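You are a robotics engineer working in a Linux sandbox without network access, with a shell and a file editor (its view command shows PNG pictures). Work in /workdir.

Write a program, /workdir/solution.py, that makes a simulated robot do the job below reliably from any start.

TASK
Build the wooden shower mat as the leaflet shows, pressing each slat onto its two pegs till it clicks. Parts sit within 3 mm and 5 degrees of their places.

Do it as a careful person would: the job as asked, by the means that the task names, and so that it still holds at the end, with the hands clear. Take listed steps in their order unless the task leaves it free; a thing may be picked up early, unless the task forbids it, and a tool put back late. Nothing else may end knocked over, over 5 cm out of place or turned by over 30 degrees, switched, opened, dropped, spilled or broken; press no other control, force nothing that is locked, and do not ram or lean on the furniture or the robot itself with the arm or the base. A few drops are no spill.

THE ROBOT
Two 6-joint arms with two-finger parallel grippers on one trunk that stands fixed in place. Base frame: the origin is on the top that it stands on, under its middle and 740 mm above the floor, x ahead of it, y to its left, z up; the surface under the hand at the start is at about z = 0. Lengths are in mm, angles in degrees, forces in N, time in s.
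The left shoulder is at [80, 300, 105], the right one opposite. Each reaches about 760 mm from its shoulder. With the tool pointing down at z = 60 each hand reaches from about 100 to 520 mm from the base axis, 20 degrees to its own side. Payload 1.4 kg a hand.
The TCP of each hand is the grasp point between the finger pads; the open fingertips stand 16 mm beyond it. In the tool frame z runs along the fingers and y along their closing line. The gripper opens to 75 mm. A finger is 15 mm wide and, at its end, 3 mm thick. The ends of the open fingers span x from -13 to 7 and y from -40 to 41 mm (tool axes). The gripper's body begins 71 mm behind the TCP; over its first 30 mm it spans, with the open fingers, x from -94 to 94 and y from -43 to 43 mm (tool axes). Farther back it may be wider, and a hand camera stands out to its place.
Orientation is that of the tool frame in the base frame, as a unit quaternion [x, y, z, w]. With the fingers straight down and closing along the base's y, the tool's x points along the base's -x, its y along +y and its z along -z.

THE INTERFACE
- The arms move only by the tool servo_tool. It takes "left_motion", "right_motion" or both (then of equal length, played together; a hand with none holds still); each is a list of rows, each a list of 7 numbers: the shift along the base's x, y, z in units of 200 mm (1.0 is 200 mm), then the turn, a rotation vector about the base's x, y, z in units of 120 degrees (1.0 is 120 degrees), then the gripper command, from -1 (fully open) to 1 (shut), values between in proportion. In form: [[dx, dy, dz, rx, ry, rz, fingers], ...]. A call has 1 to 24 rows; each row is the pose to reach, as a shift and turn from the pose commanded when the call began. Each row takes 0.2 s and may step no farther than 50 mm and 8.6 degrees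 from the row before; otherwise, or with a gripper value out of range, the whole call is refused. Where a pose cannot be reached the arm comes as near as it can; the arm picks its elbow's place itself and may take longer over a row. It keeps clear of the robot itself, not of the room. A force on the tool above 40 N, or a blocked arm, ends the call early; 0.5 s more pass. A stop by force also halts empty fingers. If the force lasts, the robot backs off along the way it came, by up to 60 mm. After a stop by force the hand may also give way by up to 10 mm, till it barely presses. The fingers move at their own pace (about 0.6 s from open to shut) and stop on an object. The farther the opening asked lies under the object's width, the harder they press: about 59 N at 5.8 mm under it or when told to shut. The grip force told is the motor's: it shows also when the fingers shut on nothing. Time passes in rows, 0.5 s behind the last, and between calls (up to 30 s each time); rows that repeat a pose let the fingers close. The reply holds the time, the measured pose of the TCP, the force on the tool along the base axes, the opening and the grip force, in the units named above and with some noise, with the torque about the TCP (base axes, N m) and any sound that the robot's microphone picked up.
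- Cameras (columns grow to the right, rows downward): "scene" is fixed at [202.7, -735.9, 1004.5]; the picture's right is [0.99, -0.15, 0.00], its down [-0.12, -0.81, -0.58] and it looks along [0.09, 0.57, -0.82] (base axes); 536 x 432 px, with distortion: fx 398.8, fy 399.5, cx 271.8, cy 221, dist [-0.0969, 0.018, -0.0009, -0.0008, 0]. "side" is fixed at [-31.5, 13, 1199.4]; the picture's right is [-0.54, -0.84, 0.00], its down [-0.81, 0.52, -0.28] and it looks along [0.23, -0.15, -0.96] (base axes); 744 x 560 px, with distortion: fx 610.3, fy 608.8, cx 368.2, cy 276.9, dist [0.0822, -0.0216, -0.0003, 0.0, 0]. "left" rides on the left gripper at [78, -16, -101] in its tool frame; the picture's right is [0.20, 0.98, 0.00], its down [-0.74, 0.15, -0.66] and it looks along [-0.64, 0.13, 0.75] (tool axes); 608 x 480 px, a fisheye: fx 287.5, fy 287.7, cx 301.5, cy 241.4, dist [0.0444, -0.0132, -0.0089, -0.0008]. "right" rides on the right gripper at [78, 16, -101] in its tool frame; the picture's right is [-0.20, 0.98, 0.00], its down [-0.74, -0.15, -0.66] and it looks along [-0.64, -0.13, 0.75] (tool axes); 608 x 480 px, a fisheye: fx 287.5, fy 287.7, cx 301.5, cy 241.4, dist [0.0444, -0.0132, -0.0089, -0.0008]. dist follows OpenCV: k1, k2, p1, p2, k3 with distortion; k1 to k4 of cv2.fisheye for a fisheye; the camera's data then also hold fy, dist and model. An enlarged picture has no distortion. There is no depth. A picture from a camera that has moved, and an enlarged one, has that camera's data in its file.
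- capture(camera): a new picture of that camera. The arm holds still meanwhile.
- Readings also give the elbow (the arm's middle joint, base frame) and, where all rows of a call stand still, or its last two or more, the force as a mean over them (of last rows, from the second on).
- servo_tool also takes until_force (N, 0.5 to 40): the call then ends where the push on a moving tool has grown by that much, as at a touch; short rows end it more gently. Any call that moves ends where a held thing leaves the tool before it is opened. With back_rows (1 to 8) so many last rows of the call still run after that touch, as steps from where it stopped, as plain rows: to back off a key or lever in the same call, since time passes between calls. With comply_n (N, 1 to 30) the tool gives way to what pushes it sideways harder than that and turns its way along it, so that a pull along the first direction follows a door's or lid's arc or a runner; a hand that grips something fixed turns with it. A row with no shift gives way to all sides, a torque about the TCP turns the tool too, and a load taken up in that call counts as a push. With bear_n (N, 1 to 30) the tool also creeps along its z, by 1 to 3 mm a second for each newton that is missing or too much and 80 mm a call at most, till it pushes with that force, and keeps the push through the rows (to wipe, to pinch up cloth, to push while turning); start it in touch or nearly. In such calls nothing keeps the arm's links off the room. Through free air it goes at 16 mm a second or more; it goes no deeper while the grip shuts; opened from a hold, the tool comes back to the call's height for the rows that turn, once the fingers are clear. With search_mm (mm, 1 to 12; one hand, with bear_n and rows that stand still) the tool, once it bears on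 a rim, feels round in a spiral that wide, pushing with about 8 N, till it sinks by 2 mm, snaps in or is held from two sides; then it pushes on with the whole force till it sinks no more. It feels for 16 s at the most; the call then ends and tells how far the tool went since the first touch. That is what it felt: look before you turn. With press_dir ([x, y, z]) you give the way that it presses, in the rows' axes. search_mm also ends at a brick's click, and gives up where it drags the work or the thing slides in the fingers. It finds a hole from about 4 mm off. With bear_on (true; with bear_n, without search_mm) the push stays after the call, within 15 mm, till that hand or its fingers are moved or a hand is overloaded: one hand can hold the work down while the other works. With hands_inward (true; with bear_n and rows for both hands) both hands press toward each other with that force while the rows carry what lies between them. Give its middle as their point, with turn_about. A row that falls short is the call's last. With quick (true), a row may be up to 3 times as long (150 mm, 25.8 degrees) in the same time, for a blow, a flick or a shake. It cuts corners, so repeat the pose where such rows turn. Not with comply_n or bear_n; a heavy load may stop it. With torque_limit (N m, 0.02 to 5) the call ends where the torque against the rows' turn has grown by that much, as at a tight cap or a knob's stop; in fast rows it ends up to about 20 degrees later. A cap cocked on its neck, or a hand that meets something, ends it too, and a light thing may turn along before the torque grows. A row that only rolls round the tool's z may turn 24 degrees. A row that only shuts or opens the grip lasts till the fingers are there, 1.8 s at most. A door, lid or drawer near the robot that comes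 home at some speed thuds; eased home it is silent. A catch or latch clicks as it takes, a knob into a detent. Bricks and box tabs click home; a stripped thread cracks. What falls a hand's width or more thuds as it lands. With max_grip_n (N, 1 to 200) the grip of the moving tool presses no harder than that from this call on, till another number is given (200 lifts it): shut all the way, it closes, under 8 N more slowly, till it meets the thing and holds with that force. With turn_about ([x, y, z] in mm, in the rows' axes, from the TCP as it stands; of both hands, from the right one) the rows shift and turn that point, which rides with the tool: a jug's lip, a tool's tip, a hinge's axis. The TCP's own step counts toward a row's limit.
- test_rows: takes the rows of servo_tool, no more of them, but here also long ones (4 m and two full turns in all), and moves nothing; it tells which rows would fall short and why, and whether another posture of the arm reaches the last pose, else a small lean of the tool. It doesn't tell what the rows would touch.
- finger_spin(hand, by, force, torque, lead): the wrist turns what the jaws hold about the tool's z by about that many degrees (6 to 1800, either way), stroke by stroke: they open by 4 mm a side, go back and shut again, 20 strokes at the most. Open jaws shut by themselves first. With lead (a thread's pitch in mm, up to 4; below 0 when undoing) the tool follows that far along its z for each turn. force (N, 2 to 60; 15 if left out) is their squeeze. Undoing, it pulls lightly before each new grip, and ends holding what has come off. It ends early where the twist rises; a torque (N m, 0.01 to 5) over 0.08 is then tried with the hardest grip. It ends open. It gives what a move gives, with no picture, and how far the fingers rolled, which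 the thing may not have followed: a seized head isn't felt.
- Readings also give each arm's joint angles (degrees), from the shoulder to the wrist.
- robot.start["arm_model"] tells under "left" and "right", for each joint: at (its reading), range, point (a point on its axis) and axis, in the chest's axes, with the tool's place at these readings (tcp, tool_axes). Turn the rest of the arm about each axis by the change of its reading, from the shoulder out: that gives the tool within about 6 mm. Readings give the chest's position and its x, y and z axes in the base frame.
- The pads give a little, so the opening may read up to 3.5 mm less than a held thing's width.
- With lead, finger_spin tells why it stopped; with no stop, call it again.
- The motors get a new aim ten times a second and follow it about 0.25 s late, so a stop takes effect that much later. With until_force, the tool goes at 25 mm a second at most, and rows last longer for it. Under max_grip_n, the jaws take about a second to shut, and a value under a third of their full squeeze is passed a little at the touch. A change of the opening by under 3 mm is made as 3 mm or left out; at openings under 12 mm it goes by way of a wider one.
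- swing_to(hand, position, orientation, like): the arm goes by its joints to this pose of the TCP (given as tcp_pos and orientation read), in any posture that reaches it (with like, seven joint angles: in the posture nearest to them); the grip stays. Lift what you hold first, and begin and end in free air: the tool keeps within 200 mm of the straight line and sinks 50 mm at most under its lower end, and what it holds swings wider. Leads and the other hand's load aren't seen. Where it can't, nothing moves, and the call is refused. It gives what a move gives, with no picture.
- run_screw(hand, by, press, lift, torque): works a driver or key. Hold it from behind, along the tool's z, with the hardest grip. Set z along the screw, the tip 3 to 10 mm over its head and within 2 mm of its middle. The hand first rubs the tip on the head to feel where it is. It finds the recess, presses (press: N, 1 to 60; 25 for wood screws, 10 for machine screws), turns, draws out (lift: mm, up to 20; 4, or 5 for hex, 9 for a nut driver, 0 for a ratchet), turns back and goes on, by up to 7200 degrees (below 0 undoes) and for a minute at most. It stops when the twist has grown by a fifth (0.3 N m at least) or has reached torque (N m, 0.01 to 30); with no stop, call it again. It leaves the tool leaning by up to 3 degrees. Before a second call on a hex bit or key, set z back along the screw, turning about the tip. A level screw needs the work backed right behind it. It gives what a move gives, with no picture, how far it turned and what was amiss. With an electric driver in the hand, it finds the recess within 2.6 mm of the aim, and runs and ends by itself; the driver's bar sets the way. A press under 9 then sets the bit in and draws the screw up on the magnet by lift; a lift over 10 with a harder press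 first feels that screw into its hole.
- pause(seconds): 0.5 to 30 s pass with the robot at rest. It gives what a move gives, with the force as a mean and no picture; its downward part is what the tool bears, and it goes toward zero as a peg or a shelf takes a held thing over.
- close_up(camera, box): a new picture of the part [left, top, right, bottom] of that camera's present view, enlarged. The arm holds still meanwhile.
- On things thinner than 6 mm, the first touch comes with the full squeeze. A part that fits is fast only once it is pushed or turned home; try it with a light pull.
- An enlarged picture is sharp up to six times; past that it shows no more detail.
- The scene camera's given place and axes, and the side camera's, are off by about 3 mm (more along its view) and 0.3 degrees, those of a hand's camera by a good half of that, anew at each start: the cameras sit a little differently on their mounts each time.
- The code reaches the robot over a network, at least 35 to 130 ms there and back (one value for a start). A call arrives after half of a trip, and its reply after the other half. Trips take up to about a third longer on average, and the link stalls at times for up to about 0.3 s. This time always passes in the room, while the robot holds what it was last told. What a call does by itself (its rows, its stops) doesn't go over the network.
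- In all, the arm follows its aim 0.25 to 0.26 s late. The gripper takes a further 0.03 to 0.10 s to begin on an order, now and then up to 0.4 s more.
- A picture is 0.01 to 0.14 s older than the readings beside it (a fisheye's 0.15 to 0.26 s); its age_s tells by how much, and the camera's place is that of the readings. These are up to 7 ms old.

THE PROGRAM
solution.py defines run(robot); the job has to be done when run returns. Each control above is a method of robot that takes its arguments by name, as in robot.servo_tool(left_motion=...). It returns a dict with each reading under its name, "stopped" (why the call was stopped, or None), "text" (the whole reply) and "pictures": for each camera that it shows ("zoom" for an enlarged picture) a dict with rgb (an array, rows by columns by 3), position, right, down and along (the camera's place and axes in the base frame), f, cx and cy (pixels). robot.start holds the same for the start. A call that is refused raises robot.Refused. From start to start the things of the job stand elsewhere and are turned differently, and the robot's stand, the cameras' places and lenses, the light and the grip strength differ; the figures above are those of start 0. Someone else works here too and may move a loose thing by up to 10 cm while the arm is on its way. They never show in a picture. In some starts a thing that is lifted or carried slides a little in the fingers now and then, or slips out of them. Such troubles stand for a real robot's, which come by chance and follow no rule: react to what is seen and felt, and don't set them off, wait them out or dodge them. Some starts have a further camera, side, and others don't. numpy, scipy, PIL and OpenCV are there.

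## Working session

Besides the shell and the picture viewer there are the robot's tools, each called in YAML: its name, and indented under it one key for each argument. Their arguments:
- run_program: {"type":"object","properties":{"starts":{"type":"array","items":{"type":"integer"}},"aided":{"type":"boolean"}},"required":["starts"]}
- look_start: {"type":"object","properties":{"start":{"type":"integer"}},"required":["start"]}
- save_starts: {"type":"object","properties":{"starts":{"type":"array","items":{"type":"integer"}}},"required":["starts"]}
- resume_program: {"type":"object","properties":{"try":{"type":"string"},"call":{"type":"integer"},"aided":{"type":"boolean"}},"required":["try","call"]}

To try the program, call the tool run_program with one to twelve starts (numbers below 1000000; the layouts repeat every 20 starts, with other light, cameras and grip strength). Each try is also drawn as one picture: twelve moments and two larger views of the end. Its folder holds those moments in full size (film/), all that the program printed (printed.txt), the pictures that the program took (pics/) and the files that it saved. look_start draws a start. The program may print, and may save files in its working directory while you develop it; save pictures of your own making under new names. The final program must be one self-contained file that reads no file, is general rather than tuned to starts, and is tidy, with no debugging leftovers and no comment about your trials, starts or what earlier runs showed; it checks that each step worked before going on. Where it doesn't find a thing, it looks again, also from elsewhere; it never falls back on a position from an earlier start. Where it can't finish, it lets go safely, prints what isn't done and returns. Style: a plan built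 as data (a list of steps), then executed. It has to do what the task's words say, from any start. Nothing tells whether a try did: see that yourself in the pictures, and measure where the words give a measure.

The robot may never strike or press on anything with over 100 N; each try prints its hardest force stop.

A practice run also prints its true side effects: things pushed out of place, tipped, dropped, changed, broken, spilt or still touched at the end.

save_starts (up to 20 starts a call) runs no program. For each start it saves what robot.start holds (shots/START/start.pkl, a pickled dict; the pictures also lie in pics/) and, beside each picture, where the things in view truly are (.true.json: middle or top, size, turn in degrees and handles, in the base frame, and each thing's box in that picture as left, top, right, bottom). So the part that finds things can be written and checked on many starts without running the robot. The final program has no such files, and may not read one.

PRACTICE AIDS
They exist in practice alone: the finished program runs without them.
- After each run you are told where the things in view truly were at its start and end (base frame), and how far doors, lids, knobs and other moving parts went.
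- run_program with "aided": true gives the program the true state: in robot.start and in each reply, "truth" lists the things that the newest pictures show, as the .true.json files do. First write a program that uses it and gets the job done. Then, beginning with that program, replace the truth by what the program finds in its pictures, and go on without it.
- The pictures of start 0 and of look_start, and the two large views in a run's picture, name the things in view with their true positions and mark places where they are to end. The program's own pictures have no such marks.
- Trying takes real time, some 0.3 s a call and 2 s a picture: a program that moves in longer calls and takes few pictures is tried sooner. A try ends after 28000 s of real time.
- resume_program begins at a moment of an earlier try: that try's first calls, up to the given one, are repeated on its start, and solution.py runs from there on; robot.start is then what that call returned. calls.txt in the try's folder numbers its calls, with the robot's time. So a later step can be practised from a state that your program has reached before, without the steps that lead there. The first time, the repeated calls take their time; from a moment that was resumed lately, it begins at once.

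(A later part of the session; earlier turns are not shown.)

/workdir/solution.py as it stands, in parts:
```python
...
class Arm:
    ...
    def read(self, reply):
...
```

run_program:
  starts: [512,513,514,515,516,517,518,519]

```text
start 512: the program ran to its end; ended at 729 s after 423 calls; force stops 0; side effects: none; picture: runs/030_start512/film.png
truly, at the start (base frame, mm): cream slat middle [240.0, 220.0, 20.0], turned 0.0 degrees; cream slat middle [240.0, -286.0, 20.0], turned 0.0 degrees; cream slat middle [403.0, 372.0, 20.0], turned 0.0 degrees; cream slat middle [403.0, -210.0, 20.0], turned 0.0 degrees; orange slat middle [237.0, 401.0, 20.0], turned -83.0 degrees; orange slat middle [240.0, -210.0, 20.0], turned 0.0 degrees; orange slat middle [403.0, 296.0, 20.0], turned 0.0 degrees; orange slat middle [411.0, -436.0, 18.0], turned 73.0 degrees; brown slat middle [389.0, 444.0, 17.0], turned 0.0 degrees; brown slat middle [288.0, -408.0, 20.0], turned -90.0 degrees; brown slat middle [403.0, 220.0, 20.0], turned 0.0 degrees; brown slat middle [430.0, -297.0, 20.0], turned 1.0 degrees; drainage grid middle [320.0, 5.0, 20.0], turned -90.0 degrees; shower mat kit board middle [320.0, 5.0, 10.0], turned -90.0 degrees; leaflet middle [590.0, 5.0, 133.0], turned -90.0 degrees
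truly, at the end (base frame, mm): cream slat middle [293.0, 82.0, 27.0], turned -90.0 degrees; cream slat middle [243.0, -21.0, 27.0], turned 0.0 degrees; cream slat middle [395.0, 32.0, 27.0], turned 0.0 degrees; cream slat middle [346.0, -70.0, 27.0], turned 90.0 degrees; orange slat middle [243.0, 81.0, 27.0], turned 90.0 degrees; orange slat middle [244.0, -71.0, 27.0], turned 0.0 degrees; orange slat middle [395.0, 82.0, 27.0], turned 0.0 degrees; orange slat middle [396.0, -70.0, 27.0], turned -90.0 degrees; brown slat middle [193.0, 81.0, 27.0], turned -90.0 degrees; brown slat middle [244.0, -121.0, 27.0], turned 0.0 degrees; brown slat middle [395.0, 132.0, 27.0], turned 0.0 degrees; brown slat middle [446.0, -70.0, 27.0], turned 91.0 degrees
All twelve slats clicked home.

start 513: the program ran to its end; ended at 754 s after 455 calls; force stops 0; side effects: none; picture: runs/030_start513/film.png
truly, at the start (base frame, mm): cream slat middle [290.0, 320.0, 20.0], turned 0.0 degrees; cream slat middle [223.0, -244.0, 20.0], turned 98.0 degrees; cream slat middle [437.0, 533.0, 20.0], turned 139.0 degrees; cream slat middle [453.0, -110.0, 20.0], turned 0.0 degrees; orange slat middle [231.0, 510.0, 20.0], turned -135.0 degrees; orange slat middle [290.0, -110.0, 20.0], turned 0.0 degrees; orange slat middle [472.0, 402.0, 20.0], turned -8.0 degrees; orange slat middle [493.0, -302.0, 20.0], turned 137.0 degrees; brown slat middle [216.0, 404.0, 20.0], turned -5.0 degrees; brown slat middle [318.0, -308.0, 20.0], turned 60.0 degrees; brown slat middle [453.0, 320.0, 20.0], turned 0.0 degrees; brown slat middle [453.0, -186.0, 20.0], turned 0.0 degrees; drainage grid middle [370.0, 105.0, 20.0], turned -90.0 degrees; shower mat kit board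 middle [370.0, 105.0, 10.0], turned -90.0 degrees
truly, at the end (base frame, mm): cream slat middle [343.0, 181.0, 27.0], turned -90.0 degrees; cream slat middle [396.0, 29.0, 27.0], turned 90.0 degrees; cream slat middle [446.0, 131.0, 27.0], turned -180.0 degrees; cream slat middle [294.0, 78.0, 27.0], turned 0.0 degrees; orange slat middle [293.0, 180.0, 27.0], turned 90.0 degrees; orange slat middle [294.0, 28.0, 27.0], turned 0.0 degrees; orange slat middle [445.0, 181.0, 27.0], turned 1.0 degrees; orange slat middle [446.0, 29.0, 27.0], turned -90.0 degrees; brown slat middle [243.0, 180.0, 27.0], turned -90.0 degrees; brown slat middle [496.0, 29.0, 27.0], turned 90.0 degrees; brown slat middle [445.0, 231.0, 27.0], turned 1.0 degrees; brown slat middle [294.0, -22.0, 27.0], turned 0.0 degrees
orange slat, far left: the slat was lost from sight
All twelve slats clicked home.

start 514: the program ran to its end; ended at 778 s after 462 calls; force stops 0; side effects: none; picture: runs/030_start514/film.png
truly, at the start (base frame, mm): cream slat middle [290.0, 220.0, 20.0], turned 0.0 degrees; cream slat middle [290.0, -286.0, 20.0], turned 0.0 degrees; cream slat middle [440.0, 400.0, 20.0], turned -136.0 degrees; cream slat middle [407.0, -218.0, 20.0], turned -5.0 degrees; orange slat middle [269.0, 447.0, 18.0], turned 101.0 degrees; orange slat middle [216.0, -201.0, 20.0], turned 18.0 degrees; orange slat middle [453.0, 296.0, 20.0], turned 0.0 degrees; orange slat middle [453.0, -362.0, 20.0], turned 0.0 degrees; brown slat middle [228.0, 302.0, 20.0], turned -165.0 degrees; brown slat middle [226.0, -355.0, 20.0], turned 2.0 degrees; brown slat middle [453.0, 220.0, 20.0], turned 0.0 degrees; brown slat middle [426.0, -419.0, 20.0],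 turned -177.0 degrees; drainage grid middle [370.0, 5.0, 20.0], turned -90.0 degrees; shower mat kit board middle [370.0, 5.0, 10.0], turned -90.0 degrees; leaflet middle [645.0, -19.0, 133.0], turned -89.0 degrees
truly, at the end (base frame, mm): cream slat middle [343.0, 82.0, 27.0], turned -90.0 degrees; cream slat middle [293.0, -20.0, 27.0], turned 0.0 degrees; cream slat middle [445.0, 32.0, 27.0], turned -180.0 degrees; cream slat middle [395.0, -70.0, 27.0], turned 90.0 degrees; orange slat middle [293.0, 82.0, 27.0], turned -90.0 degrees; orange slat middle [293.0, -70.0, 27.0], turned 0.0 degrees; orange slat middle [445.0, 82.0, 27.0], turned 1.0 degrees; orange slat middle [445.0, -70.0, 27.0], turned 90.0 degrees; brown slat middle [243.0, 82.0, 27.0], turned 90.0 degrees; brown slat middle [495.0, -70.0, 27.0], turned -90.0 degrees; brown slat middle [445.0, 132.0, 27.0], turned 0.0 degrees; brown slat middle [293.0, -120.0, 27.0], turned 180.0 degrees
cream slat, near left: the slat was lost from sight
orange slat, far right: stopped in row 6 (right hand): the held thing left the tool; the commanded pose is now the measured one
All twelve slats clicked home.

start 515: the program ran to its end; ended at 840 s after 471 calls; force stops 0; side effects: none; picture: runs/030_start515/film.png
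truly, at the start (base frame, mm): cream slat middle [290.0, 320.0, 20.0], turned 0.0 degrees; cream slat middle [235.0, -180.0, 20.0], turned 13.0 degrees; cream slat middle [522.0, 532.0, 20.0], turned 100.0 degrees; cream slat middle [453.0, -110.0, 20.0], turned 0.0 degrees; orange slat middle [289.0, 501.0, 20.0], turned 46.0 degrees; orange slat middle [290.0, -110.0, 20.0], turned 0.0 degrees; orange slat middle [529.0, 401.0, 20.0], turned 175.0 degrees; orange slat middle [491.0, -260.0, 20.0], turned 163.0 degrees; brown slat middle [290.0, 396.0, 20.0], turned 0.0 degrees; brown slat middle [316.0, -287.0, 20.0], turned 18.0 degrees; brown slat middle [453.0, 320.0, 20.0], turned 0.0 degrees; brown slat middle [453.0, -186.0, 20.0], turned 0.0 degrees; drainage grid middle [370.0, 105.0, 20.0], turned -90.0 degrees; shower mat kit board middle [370.0, 105.0, 10.0], turned -90.0 degrees; leaflet middle [640.0, 105.0, 133.0], turned -90.0 degrees
truly, at the end (base frame, mm): cream slat middle [343.0, 181.0, 27.0], turned -90.0 degrees; cream slat middle [293.0, 79.0, 27.0], turned -180.0 degrees; cream slat middle [445.0, 131.0, 27.0], turned 0.0 degrees; cream slat middle [395.0, 29.0, 27.0], turned 90.0 degrees; orange slat middle [293.0, 181.0, 27.0], turned -90.0 degrees; orange slat middle [293.0, 29.0, 27.0], turned 0.0 degrees; orange slat middle [445.0, 181.0, 27.0], turned -180.0 degrees; orange slat middle [445.0, 29.0, 27.0], turned -90.0 degrees; brown slat middle [243.0, 181.0, 27.0], turned -90.0 degrees; brown slat middle [293.0, -21.0, 27.0], turned 0.0 degrees; brown slat middle [445.0, 231.0, 27.0], turned 0.0 degrees; brown slat middle [495.0, 29.0, 27.0], turned 90.0 degrees
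cream slat, far right: stopped in row 7 (right hand): the held thing left the tool; the commanded pose is now the measured one
brown slat, near left: stopped in row 6 (left hand): the held thing left the tool; the commanded pose is now the measured one
All twelve slats clicked home.

start 516: the program ran to its end; ended at 708 s after 438 calls; force stops 0; side effects: none; picture: runs/030_start516/film.png
truly, at the start (base frame, mm): cream slat middle [255.0, 232.0, 20.0], turned -178.0 degrees; cream slat middle [240.0, -290.0, 20.0], turned -14.0 degrees; cream slat middle [418.0, 402.0, 20.0], turned 20.0 degrees; cream slat middle [453.0, -210.0, 20.0], turned 0.0 degrees; orange slat middle [207.0, 402.0, 20.0], turned 36.0 degrees; orange slat middle [290.0, -210.0, 20.0], turned 0.0 degrees; orange slat middle [453.0, 296.0, 20.0], turned 0.0 degrees; orange slat middle [520.0, -390.0, 20.0], turned -122.0 degrees; brown slat middle [290.0, 296.0, 20.0], turned 0.0 degrees; brown slat middle [297.0, -415.0, 20.0], turned 162.0 degrees; brown slat middle [453.0, 220.0, 20.0], turned 0.0 degrees; brown slat middle [453.0, -286.0, 20.0], turned 0.0 degrees; drainage grid middle [370.0, 5.0, 20.0], turned -90.0 degrees; shower mat kit board middle [370.0, 5.0, 10.0], turned -90.0 degrees; leaflet middle [647.0, -10.0, 133.0], turned -90.0 degrees
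truly, at the end (base frame, mm): cream slat middle [343.0, 81.0, 27.0], turned 90.0 degrees; cream slat middle [293.0, -21.0, 27.0], turned 0.0 degrees; cream slat middle [445.0, 31.0, 27.0], turned 0.0 degrees; cream slat middle [395.0, -71.0, 27.0], turned 90.0 degrees; orange slat middle [293.0, 81.0, 27.0], turned -90.0 degrees; orange slat middle [293.0, -71.0, 27.0], turned 0.0 degrees; orange slat middle [445.0, 81.0, 27.0], turned 0.0 degrees; orange slat middle [445.0, -71.0, 27.0], turned -90.0 degrees; brown slat middle [243.0, 81.0, 27.0], turned -90.0 degrees; brown slat middle [293.0, -121.0, 27.0], turned 180.0 degrees; brown slat middle [445.0, 131.0, 27.0], turned 0.0 degrees; brown slat middle [495.0, -71.0, 27.0], turned 90.0 degrees
All twelve slats clicked home.

start 517: the program ran to its end; ended at 750 s after 459 calls; force stops 0; side effects: none; picture: runs/030_start517/film.png
truly, at the start (base frame, mm): cream slat middle [290.0, 220.0, 20.0], turned 0.0 degrees; cream slat middle [290.0, -286.0, 20.0], turned 0.0 degrees; cream slat middle [489.0, 447.0, 18.0], turned -121.0 degrees; cream slat middle [453.0, -210.0, 20.0], turned 0.0 degrees; orange slat middle [245.0, 448.0, 16.0], turned -174.0 degrees; orange slat middle [290.0, -210.0, 20.0], turned 0.0 degrees; orange slat middle [453.0, 296.0, 20.0], turned 0.0 degrees; orange slat middle [428.0, -414.0, 20.0], turned -72.0 degrees; brown slat middle [286.0, 345.0, 20.0], turned -142.0 degrees; brown slat middle [230.0, -434.0, 19.0], turned 82.0 degrees; brown slat middle [453.0, 220.0, 20.0], turned 0.0 degrees; brown slat middle [453.0, -286.0, 20.0], turned 0.0 degrees; drainage grid middle [370.0, 5.0, 20.0], turned -90.0 degrees; shower mat kit board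 middle [370.0, 5.0, 10.0], turned -90.0 degrees; leaflet middle [644.0, 17.0, 133.0], turned -91.0 degrees
truly, at the end (base frame, mm): cream slat middle [343.0, 82.0, 27.0], turned -90.0 degrees; cream slat middle [395.0, -70.0, 27.0], turned 90.0 degrees; cream slat middle [445.0, 32.0, 27.0], turned -180.0 degrees; cream slat middle [293.0, -20.0, 27.0], turned 0.0 degrees; orange slat middle [293.0, 82.0, 27.0], turned 90.0 degrees; orange slat middle [293.0, -70.0, 27.0], turned 0.0 degrees; orange slat middle [445.0, 82.0, 27.0], turned 0.0 degrees; orange slat middle [445.0, -70.0, 27.0], turned 90.0 degrees; brown slat middle [243.0, 82.0, 27.0], turned 90.0 degrees; brown slat middle [495.0, -70.0, 27.0], turned -90.0 degrees; brown slat middle [445.0, 132.0, 27.0], turned 0.0 degrees; brown slat middle [293.0, -120.0, 27.0], turned 0.0 degrees
All twelve slats clicked home.

start 518: the program ran to its end; ended at 738 s after 430 calls; force stops 0; side effects: none; picture: runs/030_start518/film.png
truly, at the start (base frame, mm): cream slat middle [290.0, 220.0, 20.0], turned 0.0 degrees; cream slat middle [290.0, -286.0, 20.0], turned 0.0 degrees; cream slat middle [413.0, 363.0, 20.0], turned -175.0 degrees; cream slat middle [453.0, -210.0, 20.0], turned 0.0 degrees; orange slat middle [201.0, 403.0, 19.0], turned -176.0 degrees; orange slat middle [475.0, -282.0, 20.0], turned 172.0 degrees; orange slat middle [453.0, 296.0, 20.0], turned 0.0 degrees; orange slat middle [453.0, -362.0, 20.0], turned 0.0 degrees; brown slat middle [290.0, 296.0, 20.0], turned 0.0 degrees; brown slat middle [212.0, -195.0, 20.0], turned 174.0 degrees; brown slat middle [453.0, 220.0, 20.0], turned 0.0 degrees; brown slat middle [407.0, -430.0, 18.0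], turned -6.0 degrees; drainage grid middle [370.0, 5.0, 20.0], turned -90.0 degrees; shower mat kit board middle [370.0, 5.0, 10.0], turned -90.0 degrees; leaflet middle [643.0, -25.0, 133.0], turned -90.0 degrees
truly, at the end (base frame, mm): cream slat middle [343.0, 82.0, 27.0], turned -90.0 degrees; cream slat middle [293.0, -20.0, 27.0], turned 0.0 degrees; cream slat middle [445.0, 32.0, 27.0], turned -180.0 degrees; cream slat middle [395.0, -70.0, 27.0], turned 90.0 degrees; orange slat middle [293.0, 82.0, 27.0], turned 90.0 degrees; orange slat middle [445.0, -70.0, 27.0], turned -90.0 degrees; orange slat middle [445.0, 82.0, 27.0], turned 0.0 degrees; orange slat middle [293.0, -70.0, 27.0], turned 0.0 degrees; brown slat middle [243.0, 82.0, 27.0], turned -90.0 degrees; brown slat middle [495.0, -70.0, 27.0], turned 90.0 degrees; brown slat middle [445.0, 132.0, 27.0], turned 0.0 degrees; brown slat middle [293.0, -120.0, 27.0], turned 0.0 degrees
All twelve slats clicked home.

start 519: the program ran to its end; ended at 765 s after 452 calls; force stops 0; side effects: none; picture: runs/030_start519/film.png
truly, at the start (base frame, mm): cream slat middle [290.0, 220.0, 20.0], turned 0.0 degrees; cream slat middle [290.0, -286.0, 20.0], turned 0.0 degrees; cream slat middle [475.0, 438.0, 20.0], turned -79.0 degrees; cream slat middle [453.0, -210.0, 20.0], turned 0.0 degrees; orange slat middle [215.0, 397.0, 20.0], turned -162.0 degrees; orange slat middle [220.0, -201.0, 20.0], turned 5.0 degrees; orange slat middle [453.0, 296.0, 20.0], turned 0.0 degrees; orange slat middle [430.0, -391.0, 20.0], turned 95.0 degrees; brown slat middle [290.0, 296.0, 20.0], turned 0.0 degrees; brown slat middle [516.0, -393.0, 20.0], turned 107.0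 degrees; brown slat middle [453.0, 220.0, 20.0], turned 0.0 degrees; brown slat middle [453.0, -286.0, 20.0], turned 0.0 degrees; drainage grid middle [370.0, 5.0, 20.0], turned -90.0 degrees; shower mat kit board middle [370.0, 5.0, 10.0], turned -90.0 degrees; leaflet middle [644.0, 7.0, 133.0], turned -91.0 degrees
truly, at the end (base frame, mm): cream slat middle [343.0, 81.0, 27.0], turned -90.0 degrees; cream slat middle [293.0, -21.0, 27.0], turned 0.0 degrees; cream slat middle [445.0, 31.0, 27.0], turned 180.0 degrees; cream slat middle [395.0, -71.0, 27.0], turned 90.0 degrees; orange slat middle [293.0, 81.0, 27.0], turned 90.0 degrees; orange slat middle [293.0, -71.0, 27.0], turned 1.0 degrees; orange slat middle [445.0, 81.0, 27.0], turned 0.0 degrees; orange slat middle [445.0, -71.0, 27.0], turned -90.0 degrees; brown slat middle [243.0, 81.0, 27.0], turned -90.0 degrees; brown slat middle [495.0, -71.0, 27.0], turned -90.0 degrees; brown slat middle [445.0, 131.0, 27.0], turned 0.0 degrees; brown slat middle [293.0, -121.0, 27.0], turned 0.0 degrees
All twelve slats clicked home.
```

```bash
cd /workdir && md5sum solution.py old/final_b.py && wc -l solution.py && python -c "import ast;ast.parse(open('solution.py').read());print('parses')" && grep -nE "truth|open\(|pickle|imwrite|\.save\(" solution.py | head; sed -n 1,30p solution.py
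```

```text
3c09026a6b6b3941f13e8036f4339f1e  solution.py
3c09026a6b6b3941f13e8036f4339f1e  old/final_b.py
1651 solution.py
parses
"""Build the wooden shower mat: press twelve slats onto the pegs of its grid, in the order of PLAN.

The fixed cameras find the grid and the slats. The hands' cameras then measure hand, slat and grid in one picture,
which makes up for the soft joints. A slat counts as home once it has been heard to click and is seen to stay.
"""
import collections
import copy
import functools
import itertools
import re

import cv2
import numpy as np
from scipy.optimize import linear_sum_assignment
from scipy.spatial import ConvexHull
from scipy.spatial.transform import Rotation


# ---------------------------------------------------------------- poses (4 x 4, mm)

def pose(position=(0, 0, 0), rotation=None):
    result = np.eye(4)
    result[:3, 3] = position
    if rotation is not None:
        result[:3, :3] = rotation
    return result


def turn(vector):
    """The rotation matrix of a rotation vector in degrees."""
```

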